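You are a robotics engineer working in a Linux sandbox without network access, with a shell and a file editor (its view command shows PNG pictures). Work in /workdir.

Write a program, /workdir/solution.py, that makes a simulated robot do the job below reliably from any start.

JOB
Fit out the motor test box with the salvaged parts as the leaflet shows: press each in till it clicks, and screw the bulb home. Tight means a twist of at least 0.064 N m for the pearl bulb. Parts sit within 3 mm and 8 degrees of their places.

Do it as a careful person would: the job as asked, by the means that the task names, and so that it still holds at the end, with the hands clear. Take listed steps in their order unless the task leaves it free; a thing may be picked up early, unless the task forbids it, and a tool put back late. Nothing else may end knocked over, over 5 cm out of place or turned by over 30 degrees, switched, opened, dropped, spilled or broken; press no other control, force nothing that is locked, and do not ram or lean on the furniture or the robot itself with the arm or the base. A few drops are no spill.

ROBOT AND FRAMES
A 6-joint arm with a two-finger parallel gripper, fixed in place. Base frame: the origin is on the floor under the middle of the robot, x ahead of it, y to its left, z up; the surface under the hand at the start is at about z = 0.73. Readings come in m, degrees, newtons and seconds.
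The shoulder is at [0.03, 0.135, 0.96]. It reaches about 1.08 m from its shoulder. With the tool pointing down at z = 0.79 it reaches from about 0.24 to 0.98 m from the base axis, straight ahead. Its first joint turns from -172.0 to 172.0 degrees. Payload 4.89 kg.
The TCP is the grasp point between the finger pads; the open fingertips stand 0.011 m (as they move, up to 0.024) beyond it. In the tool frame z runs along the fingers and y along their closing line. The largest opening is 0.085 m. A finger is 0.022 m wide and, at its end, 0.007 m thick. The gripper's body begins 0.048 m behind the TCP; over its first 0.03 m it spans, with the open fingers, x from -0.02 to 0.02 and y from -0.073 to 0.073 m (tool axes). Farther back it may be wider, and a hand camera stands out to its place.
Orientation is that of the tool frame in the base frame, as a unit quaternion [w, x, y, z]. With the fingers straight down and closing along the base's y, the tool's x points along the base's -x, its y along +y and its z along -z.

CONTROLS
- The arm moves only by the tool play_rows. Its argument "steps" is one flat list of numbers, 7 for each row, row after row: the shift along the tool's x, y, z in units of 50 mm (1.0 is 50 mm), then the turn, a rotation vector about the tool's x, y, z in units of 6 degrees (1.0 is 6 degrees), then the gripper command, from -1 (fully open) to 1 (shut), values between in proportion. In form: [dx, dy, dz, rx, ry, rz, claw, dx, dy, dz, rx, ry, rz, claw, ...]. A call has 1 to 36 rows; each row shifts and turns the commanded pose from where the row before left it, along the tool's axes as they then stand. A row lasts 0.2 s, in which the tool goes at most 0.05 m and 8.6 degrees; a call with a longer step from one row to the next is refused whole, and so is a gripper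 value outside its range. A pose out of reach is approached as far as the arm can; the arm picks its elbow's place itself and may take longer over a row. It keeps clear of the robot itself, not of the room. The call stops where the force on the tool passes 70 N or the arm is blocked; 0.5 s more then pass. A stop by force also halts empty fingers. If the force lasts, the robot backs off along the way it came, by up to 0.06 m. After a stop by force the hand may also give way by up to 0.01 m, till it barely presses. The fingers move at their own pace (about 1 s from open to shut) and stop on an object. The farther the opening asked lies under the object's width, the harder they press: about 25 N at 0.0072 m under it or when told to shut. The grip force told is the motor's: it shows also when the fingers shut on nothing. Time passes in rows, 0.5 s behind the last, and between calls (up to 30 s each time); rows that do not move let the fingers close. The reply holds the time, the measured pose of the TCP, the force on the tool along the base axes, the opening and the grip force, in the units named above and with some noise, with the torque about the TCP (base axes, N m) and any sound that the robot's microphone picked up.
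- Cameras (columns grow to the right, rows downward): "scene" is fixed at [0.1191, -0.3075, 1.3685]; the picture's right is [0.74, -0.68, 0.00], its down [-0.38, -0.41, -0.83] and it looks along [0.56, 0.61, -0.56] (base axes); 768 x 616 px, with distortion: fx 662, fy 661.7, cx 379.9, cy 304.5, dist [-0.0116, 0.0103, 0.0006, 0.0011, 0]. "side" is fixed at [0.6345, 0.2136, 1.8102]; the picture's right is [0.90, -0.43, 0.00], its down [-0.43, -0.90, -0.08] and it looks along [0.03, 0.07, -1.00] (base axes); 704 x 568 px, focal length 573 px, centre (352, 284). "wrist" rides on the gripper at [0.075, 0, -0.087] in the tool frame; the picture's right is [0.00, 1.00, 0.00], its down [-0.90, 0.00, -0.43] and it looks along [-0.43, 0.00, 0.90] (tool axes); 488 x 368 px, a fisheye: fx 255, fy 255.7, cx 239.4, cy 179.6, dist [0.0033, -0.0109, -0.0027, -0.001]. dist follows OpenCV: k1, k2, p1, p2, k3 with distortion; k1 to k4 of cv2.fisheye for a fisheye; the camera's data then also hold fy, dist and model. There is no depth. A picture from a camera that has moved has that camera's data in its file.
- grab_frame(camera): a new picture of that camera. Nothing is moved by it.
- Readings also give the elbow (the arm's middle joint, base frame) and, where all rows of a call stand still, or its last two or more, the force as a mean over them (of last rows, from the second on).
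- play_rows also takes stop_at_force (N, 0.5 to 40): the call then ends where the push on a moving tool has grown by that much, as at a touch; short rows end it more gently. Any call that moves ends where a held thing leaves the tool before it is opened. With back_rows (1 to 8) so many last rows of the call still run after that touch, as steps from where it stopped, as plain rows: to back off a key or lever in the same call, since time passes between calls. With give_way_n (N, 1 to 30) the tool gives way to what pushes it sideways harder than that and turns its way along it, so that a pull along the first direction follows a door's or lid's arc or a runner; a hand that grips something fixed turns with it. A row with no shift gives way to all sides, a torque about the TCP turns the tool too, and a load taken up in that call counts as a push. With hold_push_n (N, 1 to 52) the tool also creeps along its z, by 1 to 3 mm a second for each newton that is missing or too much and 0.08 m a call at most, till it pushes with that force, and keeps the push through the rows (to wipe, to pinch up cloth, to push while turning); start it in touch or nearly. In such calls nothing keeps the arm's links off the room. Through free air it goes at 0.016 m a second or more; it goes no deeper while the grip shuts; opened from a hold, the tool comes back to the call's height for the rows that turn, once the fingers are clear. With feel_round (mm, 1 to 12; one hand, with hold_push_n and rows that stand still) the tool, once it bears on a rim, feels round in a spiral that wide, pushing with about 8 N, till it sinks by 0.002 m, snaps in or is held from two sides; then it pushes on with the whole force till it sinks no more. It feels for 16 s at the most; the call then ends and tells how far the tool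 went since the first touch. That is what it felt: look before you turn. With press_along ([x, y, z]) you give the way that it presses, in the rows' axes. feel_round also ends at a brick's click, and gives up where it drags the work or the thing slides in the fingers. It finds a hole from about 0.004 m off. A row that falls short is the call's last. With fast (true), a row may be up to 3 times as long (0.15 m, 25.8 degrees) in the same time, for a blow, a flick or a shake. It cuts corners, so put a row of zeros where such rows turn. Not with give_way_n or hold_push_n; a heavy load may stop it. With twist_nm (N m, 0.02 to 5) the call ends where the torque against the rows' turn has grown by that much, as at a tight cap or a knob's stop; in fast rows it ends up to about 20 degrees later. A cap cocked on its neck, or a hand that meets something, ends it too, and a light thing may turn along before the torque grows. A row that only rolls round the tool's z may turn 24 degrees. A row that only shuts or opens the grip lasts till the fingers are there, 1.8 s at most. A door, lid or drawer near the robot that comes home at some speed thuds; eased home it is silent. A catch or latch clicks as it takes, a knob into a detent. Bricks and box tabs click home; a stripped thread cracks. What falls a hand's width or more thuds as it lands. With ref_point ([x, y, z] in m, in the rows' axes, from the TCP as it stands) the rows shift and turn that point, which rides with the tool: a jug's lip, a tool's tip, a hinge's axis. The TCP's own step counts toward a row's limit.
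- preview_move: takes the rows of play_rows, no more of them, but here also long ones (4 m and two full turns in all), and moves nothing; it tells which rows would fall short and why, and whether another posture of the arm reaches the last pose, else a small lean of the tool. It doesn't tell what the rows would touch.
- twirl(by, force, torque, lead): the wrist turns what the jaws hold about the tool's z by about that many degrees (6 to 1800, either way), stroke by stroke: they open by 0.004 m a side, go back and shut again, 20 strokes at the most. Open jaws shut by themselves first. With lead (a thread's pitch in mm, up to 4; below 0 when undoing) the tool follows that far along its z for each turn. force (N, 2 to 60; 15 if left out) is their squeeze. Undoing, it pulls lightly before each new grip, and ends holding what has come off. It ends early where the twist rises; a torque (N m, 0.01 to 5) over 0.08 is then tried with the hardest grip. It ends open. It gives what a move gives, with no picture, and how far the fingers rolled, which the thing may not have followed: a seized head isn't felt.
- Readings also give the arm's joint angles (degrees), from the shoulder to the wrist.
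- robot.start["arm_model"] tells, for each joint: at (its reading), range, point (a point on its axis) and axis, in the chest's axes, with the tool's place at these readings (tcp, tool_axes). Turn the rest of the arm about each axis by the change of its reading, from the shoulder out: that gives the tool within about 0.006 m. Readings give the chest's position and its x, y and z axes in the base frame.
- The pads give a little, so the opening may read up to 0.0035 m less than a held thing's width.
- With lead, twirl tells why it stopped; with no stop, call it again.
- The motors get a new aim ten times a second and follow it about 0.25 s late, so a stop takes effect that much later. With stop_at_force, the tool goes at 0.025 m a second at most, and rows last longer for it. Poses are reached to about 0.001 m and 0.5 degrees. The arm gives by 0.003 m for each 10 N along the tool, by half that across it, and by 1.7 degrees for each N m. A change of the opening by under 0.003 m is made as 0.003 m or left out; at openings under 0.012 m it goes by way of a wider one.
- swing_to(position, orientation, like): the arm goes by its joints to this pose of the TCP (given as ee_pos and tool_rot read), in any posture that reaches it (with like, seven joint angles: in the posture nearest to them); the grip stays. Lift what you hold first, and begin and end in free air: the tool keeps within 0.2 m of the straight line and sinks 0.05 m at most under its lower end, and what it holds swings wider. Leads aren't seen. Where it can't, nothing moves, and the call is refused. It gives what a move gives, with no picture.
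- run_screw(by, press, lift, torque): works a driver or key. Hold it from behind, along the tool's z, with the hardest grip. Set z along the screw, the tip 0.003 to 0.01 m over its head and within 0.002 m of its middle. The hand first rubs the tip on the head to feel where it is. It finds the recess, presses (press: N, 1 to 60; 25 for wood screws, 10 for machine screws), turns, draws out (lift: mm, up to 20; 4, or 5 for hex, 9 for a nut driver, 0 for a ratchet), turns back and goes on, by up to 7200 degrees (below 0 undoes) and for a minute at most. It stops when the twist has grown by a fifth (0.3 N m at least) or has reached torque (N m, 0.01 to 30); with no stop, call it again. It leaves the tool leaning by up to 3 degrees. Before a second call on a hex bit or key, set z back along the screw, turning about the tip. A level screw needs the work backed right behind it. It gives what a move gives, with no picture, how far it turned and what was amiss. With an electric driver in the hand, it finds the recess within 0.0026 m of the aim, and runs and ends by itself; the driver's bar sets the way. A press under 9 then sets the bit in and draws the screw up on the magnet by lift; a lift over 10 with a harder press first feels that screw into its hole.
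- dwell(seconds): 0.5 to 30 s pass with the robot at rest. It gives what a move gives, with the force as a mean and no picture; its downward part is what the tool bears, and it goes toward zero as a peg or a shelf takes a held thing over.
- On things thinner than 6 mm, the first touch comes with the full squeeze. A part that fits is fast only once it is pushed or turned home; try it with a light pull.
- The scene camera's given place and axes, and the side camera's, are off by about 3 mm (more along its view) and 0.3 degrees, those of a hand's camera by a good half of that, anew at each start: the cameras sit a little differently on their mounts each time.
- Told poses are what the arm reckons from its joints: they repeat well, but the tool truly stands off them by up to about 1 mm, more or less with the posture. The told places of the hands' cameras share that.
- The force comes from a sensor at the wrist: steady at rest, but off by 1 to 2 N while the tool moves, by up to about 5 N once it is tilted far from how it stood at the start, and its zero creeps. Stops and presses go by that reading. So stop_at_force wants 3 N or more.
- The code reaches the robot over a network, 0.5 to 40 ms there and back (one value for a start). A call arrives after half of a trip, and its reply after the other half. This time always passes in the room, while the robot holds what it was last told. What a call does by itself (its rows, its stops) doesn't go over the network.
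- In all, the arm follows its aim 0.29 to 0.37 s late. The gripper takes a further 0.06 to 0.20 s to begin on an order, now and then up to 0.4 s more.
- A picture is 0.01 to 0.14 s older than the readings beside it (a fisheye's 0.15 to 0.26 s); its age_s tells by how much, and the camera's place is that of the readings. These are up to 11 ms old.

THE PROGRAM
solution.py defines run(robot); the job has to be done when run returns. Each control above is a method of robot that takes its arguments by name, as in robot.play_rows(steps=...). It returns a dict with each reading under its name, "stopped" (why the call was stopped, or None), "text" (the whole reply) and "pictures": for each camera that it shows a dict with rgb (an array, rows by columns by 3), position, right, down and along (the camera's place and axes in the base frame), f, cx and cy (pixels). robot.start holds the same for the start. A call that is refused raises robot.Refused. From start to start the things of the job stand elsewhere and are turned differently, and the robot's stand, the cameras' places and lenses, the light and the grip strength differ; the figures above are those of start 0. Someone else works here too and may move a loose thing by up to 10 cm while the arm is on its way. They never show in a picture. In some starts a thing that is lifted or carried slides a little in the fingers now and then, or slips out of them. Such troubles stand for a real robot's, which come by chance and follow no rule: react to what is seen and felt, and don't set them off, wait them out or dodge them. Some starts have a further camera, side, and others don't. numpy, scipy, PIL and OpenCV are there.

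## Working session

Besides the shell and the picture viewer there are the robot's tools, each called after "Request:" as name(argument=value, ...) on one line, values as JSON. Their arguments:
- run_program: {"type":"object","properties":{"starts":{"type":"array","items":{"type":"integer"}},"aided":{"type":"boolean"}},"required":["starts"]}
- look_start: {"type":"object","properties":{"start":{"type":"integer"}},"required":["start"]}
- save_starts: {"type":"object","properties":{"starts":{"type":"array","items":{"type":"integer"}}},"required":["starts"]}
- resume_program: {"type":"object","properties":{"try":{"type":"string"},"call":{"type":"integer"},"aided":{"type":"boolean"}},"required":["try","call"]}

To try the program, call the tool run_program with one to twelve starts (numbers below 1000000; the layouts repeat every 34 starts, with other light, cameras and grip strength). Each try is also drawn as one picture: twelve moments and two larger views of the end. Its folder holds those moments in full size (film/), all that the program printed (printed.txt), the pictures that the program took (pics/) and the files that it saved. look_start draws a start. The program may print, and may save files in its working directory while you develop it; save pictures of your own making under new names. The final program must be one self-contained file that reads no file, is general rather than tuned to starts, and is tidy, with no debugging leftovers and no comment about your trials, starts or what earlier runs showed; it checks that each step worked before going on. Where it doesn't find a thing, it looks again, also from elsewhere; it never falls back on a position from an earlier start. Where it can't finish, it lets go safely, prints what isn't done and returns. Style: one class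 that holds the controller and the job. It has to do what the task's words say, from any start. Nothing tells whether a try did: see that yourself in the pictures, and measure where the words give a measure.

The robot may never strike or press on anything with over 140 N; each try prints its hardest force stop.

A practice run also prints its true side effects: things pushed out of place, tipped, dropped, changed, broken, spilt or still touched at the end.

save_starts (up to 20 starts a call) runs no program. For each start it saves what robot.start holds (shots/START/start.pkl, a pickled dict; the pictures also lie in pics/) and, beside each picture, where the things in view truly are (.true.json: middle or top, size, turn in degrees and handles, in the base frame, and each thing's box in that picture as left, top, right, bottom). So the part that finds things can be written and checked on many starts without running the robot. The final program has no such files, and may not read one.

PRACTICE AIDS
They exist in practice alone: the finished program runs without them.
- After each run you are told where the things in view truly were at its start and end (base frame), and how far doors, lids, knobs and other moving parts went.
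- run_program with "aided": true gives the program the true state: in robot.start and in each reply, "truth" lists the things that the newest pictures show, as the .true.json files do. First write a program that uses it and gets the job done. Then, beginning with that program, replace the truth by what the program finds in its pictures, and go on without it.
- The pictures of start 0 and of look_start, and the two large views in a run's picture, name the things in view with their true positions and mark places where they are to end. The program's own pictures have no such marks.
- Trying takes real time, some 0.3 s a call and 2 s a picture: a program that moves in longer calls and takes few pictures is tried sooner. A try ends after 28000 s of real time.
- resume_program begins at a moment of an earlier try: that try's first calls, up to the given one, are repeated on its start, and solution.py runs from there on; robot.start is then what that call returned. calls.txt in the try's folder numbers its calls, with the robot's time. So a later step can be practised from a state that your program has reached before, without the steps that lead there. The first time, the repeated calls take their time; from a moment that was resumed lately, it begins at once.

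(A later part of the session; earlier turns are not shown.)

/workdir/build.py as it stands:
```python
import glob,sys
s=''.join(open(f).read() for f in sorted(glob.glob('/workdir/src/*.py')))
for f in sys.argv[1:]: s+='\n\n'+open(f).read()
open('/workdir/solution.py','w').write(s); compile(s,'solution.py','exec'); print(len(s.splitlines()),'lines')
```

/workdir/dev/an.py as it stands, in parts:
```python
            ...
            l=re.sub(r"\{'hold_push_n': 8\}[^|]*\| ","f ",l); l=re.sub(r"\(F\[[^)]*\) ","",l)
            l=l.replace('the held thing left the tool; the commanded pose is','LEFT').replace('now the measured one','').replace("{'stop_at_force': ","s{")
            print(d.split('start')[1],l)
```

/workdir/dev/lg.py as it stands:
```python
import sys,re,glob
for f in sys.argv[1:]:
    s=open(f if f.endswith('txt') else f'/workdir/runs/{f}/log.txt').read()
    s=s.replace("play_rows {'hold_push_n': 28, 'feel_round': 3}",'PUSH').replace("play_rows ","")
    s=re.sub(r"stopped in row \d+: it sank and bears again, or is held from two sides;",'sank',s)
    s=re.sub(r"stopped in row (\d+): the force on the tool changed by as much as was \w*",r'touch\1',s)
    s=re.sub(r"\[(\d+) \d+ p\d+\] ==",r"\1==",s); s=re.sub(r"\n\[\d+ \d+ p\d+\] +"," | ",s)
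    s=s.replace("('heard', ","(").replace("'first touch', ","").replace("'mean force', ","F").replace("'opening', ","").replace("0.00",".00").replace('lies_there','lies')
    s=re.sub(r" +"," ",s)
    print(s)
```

```bash
cd /workdir; python3 dev/lg.py 036_start2 | sed -e "s/{'stop_at_force': 8, 'hold_push_n': 5}/D/" -e "s/{'stop_at_force': /s{/g" -e 's/ERR [^]]*]//g' -e 's/measure . views q//' -e 's/== pilot light//' -e 's/| clear_way | nudge//' | cut -c1-200; python3 build.py; awk 'length>120{print FILENAME":"FNR": "length}' src/*.py; cat src/30_camera.py; sed -n 1,54p src/40_parts.py
```

```text
534 | 0.54 lead 51 at [-47.4 141.1 58. ]  tilt 91/90 yaw -2  | D touch4 (0.0)
547 | 0.53 lead 94 at [-47.7 141.1 57.8]  tilt 90/90 yaw -0  | s{8} touch21 (0.0)
559 | 0.54 lead 48 at [-49.5 145.6 57.7]  tilt 90/90 yaw 2  | s{8} touch13 (0.0)
571 | 0.56 lead 57 at [-51.3 146.8 57.4]  tilt 90/90 yaw 3 | pick -> table worth -1.17 width 24 lean 32,30 | lies True q0.46 shift 0.6  tilt 90/90 yaw 3 | !! pilot light: the fingers did not get hold 
585 | 0.57 lead 88 at [-50.7 147.2 57.8]  tilt 91/90 yaw -2 | pick -> table worth -1.46 width 24 lean 31,30 | lies True q0.49 shift 0.4  tilt 91/90 yaw -2 | !! pilot light: the fingers did not get hol
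599 | 0.54 lead 86 at [-50.2 147.5 58.1]  tilt 90/90 yaw 1 | pick -> table worth -1.23 width 24 lean 18,7 | lies True q0.49 shift 0.2  tilt 90/90 yaw 1 | s{4} touch12 (0.0231)
617 | 0.59 lead 68 at [-112.9 399. 12. ]  tilt 89/90 yaw -12 | pick -> socket worth -0.58 width 24 lean 22,68 | lies True q0.56 shift 0.8  tilt 89/90 yaw -12 | in hand q0.49 shift 0.2  tilt 0/1 yaw 0 

1889 lines
src/20_things.py:36: 122
src/40_parts.py:271: 123
src/40_parts.py:281: 123
src/60_grasps.py:87: 125
src/60_grasps.py:175: 126
src/80_job.py:4: 121
# ---------------------------------------------------------------- cameras

Lens = namedtuple("Lens", "focal centre dist fisheye size")


def lens_of(picture):
    return Lens((picture["f"], picture.get("fy", picture["f"])), (picture["cx"], picture["cy"]),
                tuple(picture.get("dist", (0,) * 5)), picture.get("model") == "fisheye",
                picture["rgb"].shape[1::-1])


def fixed_view(picture):
    """A picture of a camera that stands in the room."""
    pose = frame(picture["position"])
    pose[:3, :3] = np.column_stack([picture["right"], picture["down"], picture["along"]])
    return SimpleNamespace(rgb=picture["rgb"], lens=lens_of(picture), pose=pose,
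                           clear=np.ones(picture["rgb"].shape[:2], np.float32))


def fisheye_radius(lens, angle):
    return angle * np.polyval([*lens.dist[3::-1], 1], angle * angle)


def project(lens, pose, points):
    """Pixels at which a camera sees points."""
    x, y, z = np.moveaxis((points - pose[:3, 3]) @ pose[:3, :3], -1, 0)
    if lens.fisheye:
        radius = np.hypot(x, y) + 1e-12
        scale = fisheye_radius(lens, np.minimum(np.arctan2(radius, z), 1.4)) / radius
        x, y = x * scale, y * scale
    else:
        k1, k2, p1, p2, k3 = lens.dist
        x, y = np.clip([x / np.maximum(z, 1e-6), y / np.maximum(z, 1e-6)], -1.2, 1.2)
        square = x * x + y * y
        scale = np.polyval([k3, k2, k1, 1], square)
        x, y = (x * scale + 2 * p1 * x * y + p2 * (square + 2 * x * x),
                y * scale + 2 * p2 * x * y + p1 * (square + 2 * y * y))
    return np.stack([x, y], -1) * lens.focal + lens.centre


@lru_cache(maxsize=None)
def fisheye_rays(lens):
    """Unit ray of every pixel, in the camera's frame."""
    spread = (np.stack(np.meshgrid(*map(np.arange, lens.size)), -1) - lens.centre) / lens.focal
    angles = np.linspace(0, 1.4, 500)
    angle = np.interp(length(spread), fisheye_radius(lens, angles), angles)[..., None]
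    return np.concatenate([unit(spread) * np.sin(angle), np.cos(angle)], -1)


def sample(image, pixels, method=cv2.INTER_LINEAR):
    """Values of an image at a two-dimensional array of pixels; zero outside it."""
    return cv2.remap(image, pixels.astype(np.float32), None, method)


def blur(image, sigma):
    return cv2.GaussianBlur(image.astype(np.float32), (0, 0), sigma)


def grow(mask, pixels):
    kernel = cv2.getStructuringElement(cv2.MORPH_ELLIPSE, (2 * pixels + 1,) * 2)
    return cv2.dilate(mask.astype(np.uint8), kernel) > 0


def peaks(curves):
    """Place, to a fraction of a step, and height of the highest value in each row."""
    rows, best = np.arange(len(curves)), curves[:, 1:-1].argmax(1) + 1
    before, top, after = curves[rows, best - 1], curves[rows, best], curves[rows, best + 1]
    return best + np.clip((before - after) / (2 * (before + after) - 4 * top - 1e-9), -1, 1), top


# ---------------------------------------------------------------- finding the box and the leaflet

def search_box(view, guess, reach, turns, step):
    """Best match of the pattern of pale sockets on the dark case: its quality and the box's pose."""
    def plane(half_x, half_y):
        xs, ys = (np.arange(-round(half / step), round(half / step) + 1) * step for half in (half_x, half_y))
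        return lattice(xs, ys, [(SOCKET_TOP - 1) * MM]).reshape(len(xs), len(ys), 3)

    pattern = blur(gaps(plane(0.095, 0.155), SOCKET_SOLIDS) < 0, 1)
    ground = plane(reach + 0.095, reach + 0.155)
    pale = np.sqrt(blur(view.rgb[..., 2], 0.8))
    best = (-1.0, guess)
    for turned in guess @ about("z", turns):
        top = sample(pale, project(view.lens, inverse(turned) @ view.pose, ground))
        match = cv2.matchTemplate(top, pattern, cv2.TM_CCOEFF_NORMED)
        match[cv2.matchTemplate(top, pattern, cv2.TM_CCOEFF) < 0.2 * pattern.size] = 0
        if match.max() > best[0]:
            cell = np.unravel_index(match.argmax(), match.shape) - (np.array(match.shape) - 1) / 2
            best = (float(match.max()), turned @ frame((*cell * step, 0)))
    return best


def socket_edges():
    """Points on the upper edges of the sockets, the edges' directions and their outward normals."""
    rows = []
    for (_, x, y, wide), side in product(SOCKETS, about("z", [0, 90, 180, 270])):
        outward, along = side[:3, 0], side[:3, 1]
        for share in np.linspace(-0.38, 0.38, 6):
            point = (x, y, SOCKET_TOP) + outward * (wide / 2 + 0.25) + along * wide * share
            rows.append((point * MM, along, outward))
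    return np.swapaxes(rows, 0, 1)


def calibrate(views, box, mount, mount_stiffness, screens):
    """Fit the box's pose and the hand camera's mount to the sockets' edges; also the misfit in pixels."""
    points, along, outward = socket_edges()

    def changed(x):
        return box @ frame(x[:3] * MM, (0, 0, x[3])), mount @ frame(x[4:7] * MM, x[7:])

    def find_edges(view, x, reach):
        new_box, new_mount = changed(x)
        camera = inverse(new_box) @ view.tool @ new_mount
        pixels, ahead, outside = (project(view.lens, camera, points + step * MM) for step in (0, along, outward))
        normal = unit(ahead - pixels)[:, ::-1] * (1, -1)
        normal *= np.sign(((outside - pixels) * normal).sum(1))[:, None]
        steps = np.arange(-reach - 1, reach + 1.01, 0.25)
        line = pixels[:, None] + steps[:, None] * normal[:, None]
        profile = sample(blur(view.rgb.mean(2), 0.7), line, cv2.INTER_CUBIC)
        place, drop = peaks(profile[:, :-6] - profile[:, 6:])
        eye, spots = (view.tool @ new_mount)[:3, 3], carry(new_box, points + 0.003 * np.stack([outward, -outward]))
        hidden = cast(screens, eye, unit(spots - eye))[0] < length(spots - eye) + 0.03
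        seen = (drop > 12) & (sample(view.clear, line).min(1) > 0.99) & ~hidden.any(0)
        return seen, (pixels + (steps[3] + place[:, None] / 4) * normal)[seen], normal[seen]

    def misfit(x, edges):
        new_box, new_mount = changed(x)
        errors = [((project(view.lens, inverse(new_box) @ view.tool @ new_mount, points[seen]) - pixels)
                   * normal).sum(1) for view, (seen, pixels, normal) in zip(views, edges)]
        return np.concatenate(errors + [mount_stiffness * x[4:] * np.repeat((0.3, 2), 3)])

    x = np.zeros(10)
    for reach in (6, 4, 2, 2):
        fit = least_squares(misfit, x, loss="soft_l1", f_scale=0.3,
                            args=([find_edges(view, x, reach) for view in views],))
        x = fit.x
    enough = len(fit.fun) > len(points) * len(views) / (3 + len(screens))
    return *changed(x), np.median(np.abs(fit.fun)) if enough else np.inf


def search_leaflet(views, guess, reach, step):
    """Pose near the guess at which the sheet's border is palest against its surroundings."""
    half, height = LEAFLET_WIDTH * MM / 2, LEAFLET_HEIGHT * MM
    border = np.array([(0, y, z, 0, 0, way) for y in np.linspace(-half, half, 16)[1:-1]
                       for z, way in ((0, -1), (height, 1))]
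                      + [(0, way * half, z, 0, way, 0) for z in np.linspace(0, height, 14)[1:-1] for way in (-1, 1)])
    band = border[:, 3:] * max(step, 0.002)
    points = carry(about("y", LEAFLET_LEAN), np.vstack([border[:, :3] - band, border[:, :3] + band]))
    x, y, turn = lattice(*[np.arange(-count, count + 1) * step for count in reach]).T
    poses = guess @ frame(np.column_stack([x, y, 0 * x])) @ about("z", np.degrees(turn / half))
    total = np.zeros(len(poses))
    for view in views:
        pixels = project(view.lens, view.pose, carry(poses, points))
        inside, outside = np.split(sample(np.log(blur(view.rgb[..., 2], 0.8) + 10), pixels), 2, 1)
        seen = np.minimum(*np.split(sample(view.clear, pixels), 2, 1)) > 0.99
        total += (np.clip(inside - outside, -0.6, 0.6) * seen).sum(1)
    return poses[total.argmax()]


# ---------------------------------------------------------------- colours

# Mean and spread of the tones log(red / green), log(green / blue) and log(green).
COLOURS = {
    "wood": ((0.37, 0.51, 4.80), (0.05, 0.05, 0.40)),
    "table": ((0.33, 0.33, 4.55), (0.04, 0.05, 0.30)),
    "case": ((0.32, 0.27, 4.20), (0.035, 0.04, 0.32)),
    "paper": ((0.16, 0.19, 5.00), (0.07, 0.06, 0.40)),
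    "pale": ((0.16, 0.19, 5.00), (0.07, 0.06, 0.40)),
    "dark": ((0.28, 0.25, 3.80), (0.09, 0.10, 0.32)),
    "red": ((1.20, 0.43, 3.80), (0.16, 0.16, 0.45)),
    "green": ((-0.42, 0.70, 4.40), (0.18, 0.15, 0.45)),
    "blue": ((-0.10, -0.27, 4.20), (0.11, 0.10, 0.45)),
    "yellow": ((0.38, 1.40, 4.80), (0.08, 0.20, 0.40)),
    "brass": ((0.42, 0.85, 4.40), (0.10, 0.15, 0.55)),
}
WOOD, TABLE, CASE, PAPER, PALE, DARK = range(6)


def tones_of(rgb):
    return np.log(np.maximum(rgb, 0) + np.float32(8)) @ np.float32([[1, 0, 0], [-1, 1, 1], [0, -1, 0]])


def colours_met(solids, origin, rays):
    """Depth and number of the colour of what each ray meets."""
    depth, index = cast(solids, origin, rays)
    return depth, np.array([list(COLOURS).index(solid.colour) for solid in solids] + [TABLE])[index]


def white_balance(view, solids):
    """How the tones of board and table differ in this picture from their usual ones."""
    depth, met = colours_met(solids, view.pose[:3, 3], fisheye_rays(view.lens)[::6, ::6] @ view.pose[:3, :3].T)
    plain = (met < CASE) & (depth < 0.5) & (view.clear[::6, ::6] > 0)
    if plain.sum() < 100:
        return np.zeros(3, np.float32)
    usual = np.float32([COLOURS["wood"][0], COLOURS["table"][0]])[met[plain]]
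    return np.median(tones_of(view.rgb[::6, ::6][plain]) - usual, 0)


def evidence_of(tones, expected, colours, bridge):
    """For each colour: how much better, from -1 to 1, it explains each pixel than what is expected there.

    Print and stripes up to the given number of pixels wide are bridged.
    """
    unlike = np.stack([length((tones - np.float32(mean)) / np.float32(spread)) for mean, spread in COLOURS.values()])
    usual = np.take_along_axis(unlike, expected[None], 0)[0]
    unlike[TABLE] += 3 * (expected == WOOD)
    unlike[[CASE, PAPER]] += 3
    maps = {}
    for colour in colours:
        own = list(COLOURS).index(colour)
        other = np.minimum(usual, np.delete(unlike, own, 0).min(0) + 0.7)
        lead = (other - unlike[own]) / 1.5
        if own == DARK:  # The box's top is as dark as a black part, but browner.
```

```bash
cd /workdir && wc -l src/*.py && cat build.py
```

```text
  248 src/10_geometry.py
   87 src/20_things.py
  159 src/30_camera.py
  447 src/40_parts.py
   90 src/50_paths.py
  257 src/60_grasps.py
  209 src/70_control.py
  392 src/80_job.py
 1889 total
import glob,sys
s=''.join(open(f).read() for f in sorted(glob.glob('/workdir/src/*.py')))
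for f in sys.argv[1:]: s+='\n\n'+open(f).read()
open('/workdir/solution.py','w').write(s); compile(s,'solution.py','exec'); print(len(s.splitlines()),'lines')
```

```bash
cd /workdir && cat src/10_geometry.py src/20_things.py src/30_camera.py
```

```text
"""Fit out the motor test box: plug in the salvaged parts in the leaflet's order, screw in the bulb.

Poses are 4 x 4 matrices and lengths are metres; the tables of dimensions are in millimetres.
"""
from collections import namedtuple
from functools import lru_cache
from itertools import product
from types import SimpleNamespace

import cv2
import numpy as np
from scipy.linalg import block_diag
from scipy.ndimage import uniform_filter
from scipy.optimize import least_squares
from scipy.spatial.transform import Rotation

MM = 0.001
UP = np.array([0.0, 0.0, 1.0])


# ---------------------------------------------------------------- poses and solids

Solid = namedtuple("Solid", "pose half form colour rounding", defaults=("dark", 0.0))


def frame(at=(0, 0, 0), turn=(0, 0, 0)):
    """Pose, or stack of poses, from places and rotation vectors in degrees."""
    at, turn = np.broadcast_arrays(np.asarray(at, float), np.asarray(turn, float))
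    pose = np.zeros(at.shape[:-1] + (4, 4))
    pose[..., :3, :3] = Rotation.from_rotvec(np.radians(turn)).as_matrix()
    pose[..., :3, 3] = at
    pose[..., 3, 3] = 1
    return pose


def about(axis, degrees):
    """Turn, or stack of turns, about the axis "x", "y" or "z"."""
    return frame(turn=np.multiply.outer(degrees, np.eye(3)["xyz".index(axis)]))


def turn_of(pose):
    return Rotation.from_matrix(pose[..., :3, :3]).as_rotvec(degrees=True)


def angle_between(first, second):
    trace = (first[..., :3, :3] * second[..., :3, :3]).sum((-1, -2))
    return np.degrees(np.arccos(np.clip((trace - 1) / 2, -1, 1)))


def inverse(pose):
    return np.linalg.inv(pose)


def shifted(pose, by):
    """The pose moved along the axes of the base."""
    return frame(by) @ pose


def carry(pose, points):
    """Points given in a frame, or in each of a stack of frames, in the frame's parent."""
    return points @ np.swapaxes(pose[..., :3, :3], -1, -2) + pose[..., None, :3, 3]


def length(vectors):
    return np.sqrt(np.einsum("...i,...i", vectors, vectors))


def unit(vectors):
    return vectors / np.maximum(length(vectors), 1e-12)[..., None]


def lattice(*axes):
    """All combinations of the given values, one to a row."""
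    return np.stack(np.meshgrid(*axes, indexing="ij"), -1).reshape(-1, len(axes))


def block(x, y, deep, wide, foot, top, form="box", colour="dark", rounding=0.0):
    """Upright box, rod or ball from millimetres."""
    return Solid(frame(np.array([x, y, (foot + top) / 2]) * MM),
                 np.array([deep, wide, top - foot]) * MM / 2, form, colour, rounding * MM)


def placed(pose, solids):
    return [solid._replace(pose=pose @ solid.pose) for solid in solids]


def distance(solid, points):
    """Signed distance of points from a solid."""
    local = np.abs((points - solid.pose[:3, 3]) @ solid.pose[:3, :3])
    if solid.form == "ball":
        return length(local) - solid.half[0]
    if solid.form == "rod":
        local[..., 0], local[..., 1] = np.hypot(local[..., 0], local[..., 1]), 0
    local -= solid.half
    deepest = np.maximum(np.maximum(local[..., 0], local[..., 1]), local[..., 2])
    return length(np.maximum(local, 0)) + np.minimum(deepest, 0)


def gaps(points, solids, limit=0.03):
    """Distance of each point from the nearest solid, cut off at the limit."""
    flat = points.reshape(-1, 3)
    x, y, z = np.ascontiguousarray(flat.T)
    least = np.full(len(flat), float(limit))
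    low, high = flat.min(0, initial=np.inf), flat.max(0, initial=-np.inf)
    for solid in solids:
        reach = np.abs(solid.pose[:3, :3]) @ solid.half + limit
        start, end = solid.pose[:3, 3] - reach, solid.pose[:3, 3] + reach
        if (start < high).all() and (end > low).all():
            near = np.flatnonzero((z < end[2]) & (y > start[1]) & (y < end[1])
                                  & (x > start[0]) & (x < end[0]))
            least[near] = np.minimum(least[near], distance(solid, flat[near]))
    return least.reshape(points.shape[:-1])


def ray_depth(solid, origin, rays):
    """How far unit rays go until they meet a solid; infinite where they miss it."""
    start = (origin - solid.pose[:3, 3]) @ solid.pose[:3, :3]
    way = solid.pose[:3, :3].T @ rays.T + 1e-12
    curved = {"box": 0, "rod": 2, "ball": 3}[solid.form]
    enter, leave = np.zeros(len(rays)), np.full(len(rays), np.inf)
    if curved:
        a, b = (way[:curved] ** 2).sum(0), start[:curved] @ way[:curved]
        root = np.sqrt(np.maximum(b * b - a * (start[:curved] @ start[:curved] - solid.half[0] ** 2), 0))
        enter, leave = np.maximum((-b - root) / a, 0), (-b + root) / a
    for axis in range(curved, 3):
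        middle, span = -start[axis] / way[axis], solid.half[axis] / np.abs(way[axis])
        enter, leave = np.maximum(enter, middle - span), np.minimum(leave, middle + span)
    return np.where(enter < leave, enter, np.inf)


def cast(solids, origin, rays):
    """Depth and index of the first solid along each unit ray."""
    flat = rays.reshape(-1, 3)
    depth, index = np.full(len(flat), np.inf), np.full(len(flat), -1)
    for number, solid in enumerate(solids):
        offset = solid.pose[:3, 3] - origin
        tangent = offset @ offset - solid.half @ solid.half
        near = np.flatnonzero(flat @ offset > (np.sqrt(tangent) if tangent > 0 else -np.inf))
        if len(near):
            found = ray_depth(solid, origin, flat[near])
            closer = found < depth[near]
            depth[near[closer]], index[near[closer]] = found[closer], number
    return depth.reshape(rays.shape[:-1]), index.reshape(rays.shape[:-1])


def skin(solid, spacing):
    """Points spread over the surface of a solid."""
    counts = np.maximum(np.ceil(2 * solid.half / spacing - 1e-6), 1 if solid.form == "box" else 2)
    points = lattice(*[np.linspace(-1, 1, int(count) + 1) for count in counts])
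    points = points[np.abs(points).max(1) > 0.999]
    curved = {"box": 0, "rod": 2, "ball": 3}[solid.form]
    if curved:
        points[:, :curved] = unit(points[:, :curved]) * np.abs(points[:, :curved]).max(1)[:, None]
    return carry(solid.pose, points * solid.half)


# ---------------------------------------------------------------- arm and hand

SHOULDER = np.array([0.06, 0.0, 0.96])
UPPER_ARM, FOREARM, WRIST_ASIDE, WRIST_AHEAD, TOOL_LENGTH = 0.425, 0.392, 0.134, 0.1, 0.242
JOINT_RANGE = np.radians([(-165, 165), (-90, 105), (16, 150), (-60, 235), (22, 158), (-168, 168)])
FULL_OPENING = 0.085
PAD_WIDTH, PAD_LENGTH = 0.022, 0.0375
DOWN = about("y", 180)
CAMERA_MOUNT = frame((0.075, 0, -0.087)) @ about("y", -25.55) @ about("z", 90)


def arm_joints(tool):
    """Joint angles, elbow up, for a tool pose or a stack of them."""
    along = tool[..., :3, 2]
    wrist = tool[..., :3, 3] - TOOL_LENGTH * along - SHOULDER
    radius = np.maximum(length(wrist[..., :2]), WRIST_ASIDE)
    pan = np.arctan2(wrist[..., 1], wrist[..., 0]) - np.arcsin(WRIST_ASIDE / radius)
    out = np.stack([np.cos(pan), np.sin(pan), 0 * pan], -1)
    aside = np.cross(UP, out)
    link = unit(np.cross(along, aside))
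    end = wrist - WRIST_AHEAD * link
    ahead, height = (end * out).sum(-1), end[..., 2]
    bend = np.arccos(np.clip((ahead ** 2 + height ** 2 - UPPER_ARM ** 2 - FOREARM ** 2)
                             / (2 * UPPER_ARM * FOREARM), -1, 1))
    lift = np.arctan2(ahead, height) - np.arctan2(FOREARM * np.sin(bend), UPPER_ARM + FOREARM * np.cos(bend))
    pitch = lift + bend + np.arctan2(link[..., 2], (link * out).sum(-1))
    swing = np.arccos(np.clip((along * aside).sum(-1), -1, 1))
    roll = np.arctan2((link * tool[..., :3, 1]).sum(-1), -(link * tool[..., :3, 0]).sum(-1))
    return np.stack([pan, lift, bend, pitch, swing, roll], -1)


def arm_pose(joints):
    """Tool poses, and the middles of balls that enclose forearm and wrist, for rows of joint angles."""
    pan, lift, bend, pitch, swing, roll = joints.T[..., None]
    out = np.hstack([np.cos(pan), np.sin(pan), 0 * pan])
    aside = np.cross(UP, out)
    elbow = SHOULDER + UPPER_ARM * (np.sin(lift) * out + np.cos(lift) * UP)
    end = elbow + FOREARM * (np.sin(lift + bend) * out + np.cos(lift + bend) * UP)
    link = np.cos(pitch - lift - bend) * out + np.sin(pitch - lift - bend) * UP
    wrist = end + WRIST_ASIDE * aside + WRIST_AHEAD * link
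    along = np.cos(swing) * aside + np.sin(swing) * np.cross(aside, link)
    across = np.cross(along, link)
    tool = frame(wrist + TOOL_LENGTH * along)
    tool[:, :3, :3] = np.stack([-np.cos(roll) * link - np.sin(roll) * across,
                                np.sin(roll) * link - np.cos(roll) * across, along], -1)
    balls = ([end + share * (elbow - end) for share in (0.15, 0.3, 0.45, 0.6, 0.8, 1)]
             + [end + step * aside for step in (-0.025, 0.01, 0.05, 0.09)]
             + [wrist - step * link for step in (0.145, 0.1, 0.05)]
             + [wrist + step * along for step in (-0.025, 0.01, 0.05, 0.09)])
    return tool, np.stack(balls, 1)


def reachable(tool):
    joints = arm_joints(tool)
    return ((joints > JOINT_RANGE[:, 0]) & (joints < JOINT_RANGE[:, 1])).all(-1)


def tip_reach(opening):
    """How far the fingertips stand beyond the TCP; they swing on links."""
    return np.sqrt(0.0575 ** 2 - (opening / 2 - 0.0057) ** 2) - 0.033


@lru_cache(maxsize=None)
def hand_solids(opening_mm):
    """The gripper in the tool frame: the two pads, their backs, the links, the body, the camera."""
    def link(start, end, deep, thick):
        (y0, z0), (y1, z1) = start, end
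        pose = frame(np.array([0, y0 + y1, z0 + z1]) * MM / 2, (np.degrees(np.arctan2(y0 - y1, z1 - z0)), 0, 0))
        return Solid(pose, np.array([deep, thick, np.hypot(y1 - y0, z1 - z0) + thick]) * MM / 2, "box")

    face, tip = opening_mm / 2, tip_reach(opening_mm * MM) / MM
    crank = 0.68 - 0.8 * opening_mm / 85
    inner, outer = (face + 7.5, tip - 44.5), (face + 25.5, tip - 51)
    knee = (30.6 + 31.7 * np.cos(crank), -83.5 + 31.7 * np.sin(crank))
    finger = [block(0, face + 3.75, 22, 7.5, tip - 37.5, tip),
              block(0, face + 10, 18, 7, tip - 40, tip - 6),
              link(inner, outer, 28, 13), link((13.2, -77.5), inner, 39, 12),
              link(knee, outer, 28, 12), link((30.6, -83.5), knee, 28, 16)]
    pairs = [solid for pair in zip(finger, placed(about("z", 180), finger)) for solid in pair]
    return pairs + [block(0, 0, 60, 76, -92, -60), block(0, 0, 82, 82, -150, -85, "rod"),
                    block(-45, 0, 24, 36, -135, -88), block(55, 0, 40, 22, -130, -98),
                    *placed(CAMERA_MOUNT, [block(0, 0, 44, 28, -26, -1)])]


@lru_cache(maxsize=None)
def hand_points(opening_mm):
    """Surface points of the fingers, and of the rest of the hand."""
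    solids = hand_solids(opening_mm)
    return (np.vstack([skin(solid, 0.0076) for solid in solids[:4]]),
            np.vstack([skin(solid, 0.02) for solid in solids[4:]]))


# ---------------------------------------------------------------- the things of the job
# The box's frame lies on the table under its middle, x towards the leaflet. A part's frame
# lies between the tips of its pins and has the box's axes when the part sits in its socket.

TABLE_HEIGHT = 0.73
PIN_LENGTH, THREAD_LENGTH = 0.012, 0.0065
SOCKET_TOP, LAMP_SOCKET_TOP, HOLDER_TOP = 61, 75, 26

# kind, x, y, width
SOCKETS = [("jumper link", -68, 94, 34), ("jumper link", -68, -88, 34),
           ("fuse", -5, 66, 44), ("fuse", -5, 10, 44), ("fuse", -5, 122, 44),
           ("blue relay", -5, -122, 30), ("black relay", -5, -55, 36), ("pilot light", 62, -122, 28),
           ("yellow capacitor", 62, -55, 30), ("grey capacitor", 62, 20, 38)]
LAMP_SOCKET = (62, 105)

# kind, x, y, depth, width, turn of a part that stands in it
HOLDERS = [("jumper link", -100, -215, 26, 34, 0), ("jumper link", -10, 290, 34, 26, 90),
           ("fuse", -10, -215, 45, 26, 0), ("fuse", 80, -290, 45, 26, 0), ("fuse", -100, 290, 45, 26, 0),
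           ("blue relay", -10, -290, 26, 26, 90), ("black relay", -10, 215, 29, 28, 0),
           ("pilot light", -100, 215, 26, 27, 0), ("yellow capacitor", 80, -215, 26, 26, 90),
           ("grey capacitor", 80, 290, 26, 26, 0), ("bulb", 80, 215, 38, 38, 0)]

LEAFLET_WIDTH, LEAFLET_HEIGHT, LEAFLET_LEAN = 420, 300, 28

SOCKET_SOLIDS = ([block(x, y, wide, wide, 30, SOCKET_TOP, "box", "pale") for _, x, y, wide in SOCKETS]
                 + [block(*LAMP_SOCKET, 37, 37, 30, LAMP_SOCKET_TOP, "rod", "pale"),
                    block(*LAMP_SOCKET, 45, 45, 30, 55, "rod", "pale")])
BOX_SOLIDS = [block(0, 0, 200, 320, 0, 46), block(0, 0, 198, 318, 40, 46.2, "box", "case")] + SOCKET_SOLIDS
# The table, the wall behind it, the far stretch of the bench where other work lies, the board and its holders.
BOARD_SOLIDS = [block(0, 0, 1600, 3000, -100, 0, "box", "table"), block(480, 0, 200, 3000, -100, 1500, "box", "table"),
                block(0, 1095, 800, 1000, -100, 50, "box", "table"), block(0, 1350, 800, 1000, 0, 250, "box", "table"),
                block(-10, 0, 290, 650, -20, 12, "box", "wood"),
                *(block(x, y, deep, wide, 0, HOLDER_TOP + 4 * (kind == "bulb"), "box", "wood")
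                  for kind, x, y, deep, wide, _ in HOLDERS)]
# The leaning sheet and its foot, from the middle of the sheet's lower edge.
LEAFLET_SOLIDS = [*placed(about("y", LEAFLET_LEAN), [block(10, 0, 20, LEAFLET_WIDTH, 0, LEAFLET_HEIGHT, "box", "paper")]),
                  block(98, 0, 190, LEAFLET_WIDTH, -10, 3, "box", "paper")]


def kind_of_part(body, pins, marks=(), label=None):
    """A kind of part: the solids of its body, of its pins and of the marks on it, and a relay's label."""
    volumes = [solid.half.prod() for solid in body]
    points = np.vstack([skin(solid, 0.007) for solid in body + pins])
    telltale_heights = (0.002, points[:, 2].max() + 0.001 if label else 0.006)
    return SimpleNamespace(body=body, pins=pins, marks=list(marks), label=label, bulk=body + pins,
                           colours={solid.colour for solid in (*body, *pins, *marks)},
                           colour=body[0].colour, round=body[0].form != "box", screws=body[0].form == "ball",
                           middle=np.average([solid.pose[:3, 3] for solid in body], 0, volumes),
                           points=points, telltales=lattice((-0.003, 0.003), (-0.003, 0.003), telltale_heights))


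def middle_of(kind, pose):
    return carry(pose, kind.middle[None])[0]


def blade(x, y, deep, wide):
    return block(x, y, deep, wide, 0, 12, "box", "brass")


def pin(y, thick):
    return block(0, y, thick, thick, 0, 14, "rod", "brass", 1.4)


KINDS = {
    "jumper link": kind_of_part([block(0, 0, 13, 32, 12, 36, "box", "red", 3.1)], [pin(-9.5, 3), pin(9.5, 3)]),
    "fuse": kind_of_part([block(0, 0, 44, 20, 12, 23.5, "box", "pale", 2),
                          block(0, 0, 36, 15, 22.5, 40.7, "box", "pale", 3.1)],
                         [blade(-13, 0, 8, 1), blade(13, 0, 8, 1)]),
    "blue relay": kind_of_part([block(0, 0, 25, 23, 12, 38, "box", "blue", 1.6)],
                               [blade(-4, -5, 6, 1), blade(-4, 5, 6, 1), blade(6.2, 0, 1, 6)], label=("10", 0.008)),
    "black relay": kind_of_part([block(0, 0, 29, 29, 12, 40, "box", "dark", 1.7)],
                                [blade(1, -8, 6.3, 1), blade(1, 8, 6.3, 1), blade(-5.7, 0, 6.3, 1),
                                 blade(8.3, 0, 1, 6.3)], label=("30", 0.0107)),
    "pilot light": kind_of_part([block(0, 0, 24, 24, 12, 30, "rod", "green", 1.3),
                                 block(0, 0, 19, 19, 20, 46.3, "rod", "green", 9.5)], [pin(-6.2, 3.7), pin(6.2, 3.7)]),
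    "yellow capacitor": kind_of_part([block(0, 0, 26, 26, 12, 56, "rod", "yellow", 2)],
                                     [blade(0, -4.6, 6.2, 1), blade(0, 4.6, 6.2, 1)],
                                     [block(0, 0, 26.2, 26.2, 38.8, 43.8, "rod")]),
    "grey capacitor": kind_of_part([block(0, 0, 34, 34, 12, 68, "rod", "pale", 2)],
                                   [blade(0, -7, 6.2, 1), blade(0, 7, 6.2, 1)],
                                   [block(0, 0, 34.2, 34.2, 46, 52.2, "rod")]),
    "bulb": kind_of_part([block(0, 0, 45, 45, 27.5, 72.5, "ball", "pale", 22.5),
                          block(0, 0, 26.5, 26.5, 19, 40, "rod", "pale", 3)],
                         [block(0, 0, 25.6, 25.6, 0, 22, "rod", "table", 3)]),
}


# ---------------------------------------------------------------- cameras

Lens = namedtuple("Lens", "focal centre dist fisheye size")


def lens_of(picture):
    return Lens((picture["f"], picture.get("fy", picture["f"])), (picture["cx"], picture["cy"]),
                tuple(picture.get("dist", (0,) * 5)), picture.get("model") == "fisheye",
                picture["rgb"].shape[1::-1])


def fixed_view(picture):
    """A picture of a camera that stands in the room."""
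    pose = frame(picture["position"])
    pose[:3, :3] = np.column_stack([picture["right"], picture["down"], picture["along"]])
    return SimpleNamespace(rgb=picture["rgb"], lens=lens_of(picture), pose=pose,
                           clear=np.ones(picture["rgb"].shape[:2], np.float32))


def fisheye_radius(lens, angle):
    return angle * np.polyval([*lens.dist[3::-1], 1], angle * angle)


def project(lens, pose, points):
    """Pixels at which a camera sees points."""
    x, y, z = np.moveaxis((points - pose[:3, 3]) @ pose[:3, :3], -1, 0)
    if lens.fisheye:
        radius = np.hypot(x, y) + 1e-12
        scale = fisheye_radius(lens, np.minimum(np.arctan2(radius, z), 1.4)) / radius
        x, y = x * scale, y * scale
    else:
        k1, k2, p1, p2, k3 = lens.dist
        x, y = np.clip([x / np.maximum(z, 1e-6), y / np.maximum(z, 1e-6)], -1.2, 1.2)
        square = x * x + y * y
        scale = np.polyval([k3, k2, k1, 1], square)
        x, y = (x * scale + 2 * p1 * x * y + p2 * (square + 2 * x * x),
                y * scale + 2 * p2 * x * y + p1 * (square + 2 * y * y))
    return np.stack([x, y], -1) * lens.focal + lens.centre


@lru_cache(maxsize=None)
def fisheye_rays(lens):
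    """Unit ray of every pixel, in the camera's frame."""
    spread = (np.stack(np.meshgrid(*map(np.arange, lens.size)), -1) - lens.centre) / lens.focal
    angles = np.linspace(0, 1.4, 500)
    angle = np.interp(length(spread), fisheye_radius(lens, angles), angles)[..., None]
    return np.concatenate([unit(spread) * np.sin(angle), np.cos(angle)], -1)


def sample(image, pixels, method=cv2.INTER_LINEAR):
    """Values of an image at a two-dimensional array of pixels; zero outside it."""
    return cv2.remap(image, pixels.astype(np.float32), None, method)


def blur(image, sigma):
    return cv2.GaussianBlur(image.astype(np.float32), (0, 0), sigma)


def grow(mask, pixels):
    kernel = cv2.getStructuringElement(cv2.MORPH_ELLIPSE, (2 * pixels + 1,) * 2)
    return cv2.dilate(mask.astype(np.uint8), kernel) > 0


def peaks(curves):
    """Place, to a fraction of a step, and height of the highest value in each row."""
    rows, best = np.arange(len(curves)), curves[:, 1:-1].argmax(1) + 1
    before, top, after = curves[rows, best - 1], curves[rows, best], curves[rows, best + 1]
    return best + np.clip((before - after) / (2 * (before + after) - 4 * top - 1e-9), -1, 1), top


# ---------------------------------------------------------------- finding the box and the leaflet

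def search_box(view, guess, reach, turns, step):
    """Best match of the pattern of pale sockets on the dark case: its quality and the box's pose."""
    def plane(half_x, half_y):
        xs, ys = (np.arange(-round(half / step), round(half / step) + 1) * step for half in (half_x, half_y))
        return lattice(xs, ys, [(SOCKET_TOP - 1) * MM]).reshape(len(xs), len(ys), 3)

    pattern = blur(gaps(plane(0.095, 0.155), SOCKET_SOLIDS) < 0, 1)
    ground = plane(reach + 0.095, reach + 0.155)
    pale = np.sqrt(blur(view.rgb[..., 2], 0.8))
    best = (-1.0, guess)
    for turned in guess @ about("z", turns):
        top = sample(pale, project(view.lens, inverse(turned) @ view.pose, ground))
        match = cv2.matchTemplate(top, pattern, cv2.TM_CCOEFF_NORMED)
        match[cv2.matchTemplate(top, pattern, cv2.TM_CCOEFF) < 0.2 * pattern.size] = 0
        if match.max() > best[0]:
            cell = np.unravel_index(match.argmax(), match.shape) - (np.array(match.shape) - 1) / 2
            best = (float(match.max()), turned @ frame((*cell * step, 0)))
    return best


def socket_edges():
    """Points on the upper edges of the sockets, the edges' directions and their outward normals."""
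    rows = []
    for (_, x, y, wide), side in product(SOCKETS, about("z", [0, 90, 180, 270])):
        outward, along = side[:3, 0], side[:3, 1]
        for share in np.linspace(-0.38, 0.38, 6):
            point = (x, y, SOCKET_TOP) + outward * (wide / 2 + 0.25) + along * wide * share
            rows.append((point * MM, along, outward))
    return np.swapaxes(rows, 0, 1)


def calibrate(views, box, mount, mount_stiffness, screens):
    """Fit the box's pose and the hand camera's mount to the sockets' edges; also the misfit in pixels."""
    points, along, outward = socket_edges()

    def changed(x):
        return box @ frame(x[:3] * MM, (0, 0, x[3])), mount @ frame(x[4:7] * MM, x[7:])

    def find_edges(view, x, reach):
        new_box, new_mount = changed(x)
        camera = inverse(new_box) @ view.tool @ new_mount
        pixels, ahead, outside = (project(view.lens, camera, points + step * MM) for step in (0, along, outward))
        normal = unit(ahead - pixels)[:, ::-1] * (1, -1)
        normal *= np.sign(((outside - pixels) * normal).sum(1))[:, None]
        steps = np.arange(-reach - 1, reach + 1.01, 0.25)
        line = pixels[:, None] + steps[:, None] * normal[:, None]
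        profile = sample(blur(view.rgb.mean(2), 0.7), line, cv2.INTER_CUBIC)
        place, drop = peaks(profile[:, :-6] - profile[:, 6:])
        eye, spots = (view.tool @ new_mount)[:3, 3], carry(new_box, points + 0.003 * np.stack([outward, -outward]))
        hidden = cast(screens, eye, unit(spots - eye))[0] < length(spots - eye) + 0.03
        seen = (drop > 12) & (sample(view.clear, line).min(1) > 0.99) & ~hidden.any(0)
        return seen, (pixels + (steps[3] + place[:, None] / 4) * normal)[seen], normal[seen]

    def misfit(x, edges):
        new_box, new_mount = changed(x)
        errors = [((project(view.lens, inverse(new_box) @ view.tool @ new_mount, points[seen]) - pixels)
                   * normal).sum(1) for view, (seen, pixels, normal) in zip(views, edges)]
        return np.concatenate(errors + [mount_stiffness * x[4:] * np.repeat((0.3, 2), 3)])

    x = np.zeros(10)
    for reach in (6, 4, 2, 2):
        fit = least_squares(misfit, x, loss="soft_l1", f_scale=0.3,
                            args=([find_edges(view, x, reach) for view in views],))
        x = fit.x
    enough = len(fit.fun) > len(points) * len(views) / (3 + len(screens))
    return *changed(x), np.median(np.abs(fit.fun)) if enough else np.inf


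def search_leaflet(views, guess, reach, step):
    """Pose near the guess at which the sheet's border is palest against its surroundings."""
    half, height = LEAFLET_WIDTH * MM / 2, LEAFLET_HEIGHT * MM
    border = np.array([(0, y, z, 0, 0, way) for y in np.linspace(-half, half, 16)[1:-1]
                       for z, way in ((0, -1), (height, 1))]
                      + [(0, way * half, z, 0, way, 0) for z in np.linspace(0, height, 14)[1:-1] for way in (-1, 1)])
    band = border[:, 3:] * max(step, 0.002)
    points = carry(about("y", LEAFLET_LEAN), np.vstack([border[:, :3] - band, border[:, :3] + band]))
    x, y, turn = lattice(*[np.arange(-count, count + 1) * step for count in reach]).T
    poses = guess @ frame(np.column_stack([x, y, 0 * x])) @ about("z", np.degrees(turn / half))
    total = np.zeros(len(poses))
    for view in views:
        pixels = project(view.lens, view.pose, carry(poses, points))
        inside, outside = np.split(sample(np.log(blur(view.rgb[..., 2], 0.8) + 10), pixels), 2, 1)
        seen = np.minimum(*np.split(sample(view.clear, pixels), 2, 1)) > 0.99
        total += (np.clip(inside - outside, -0.6, 0.6) * seen).sum(1)
    return poses[total.argmax()]
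```

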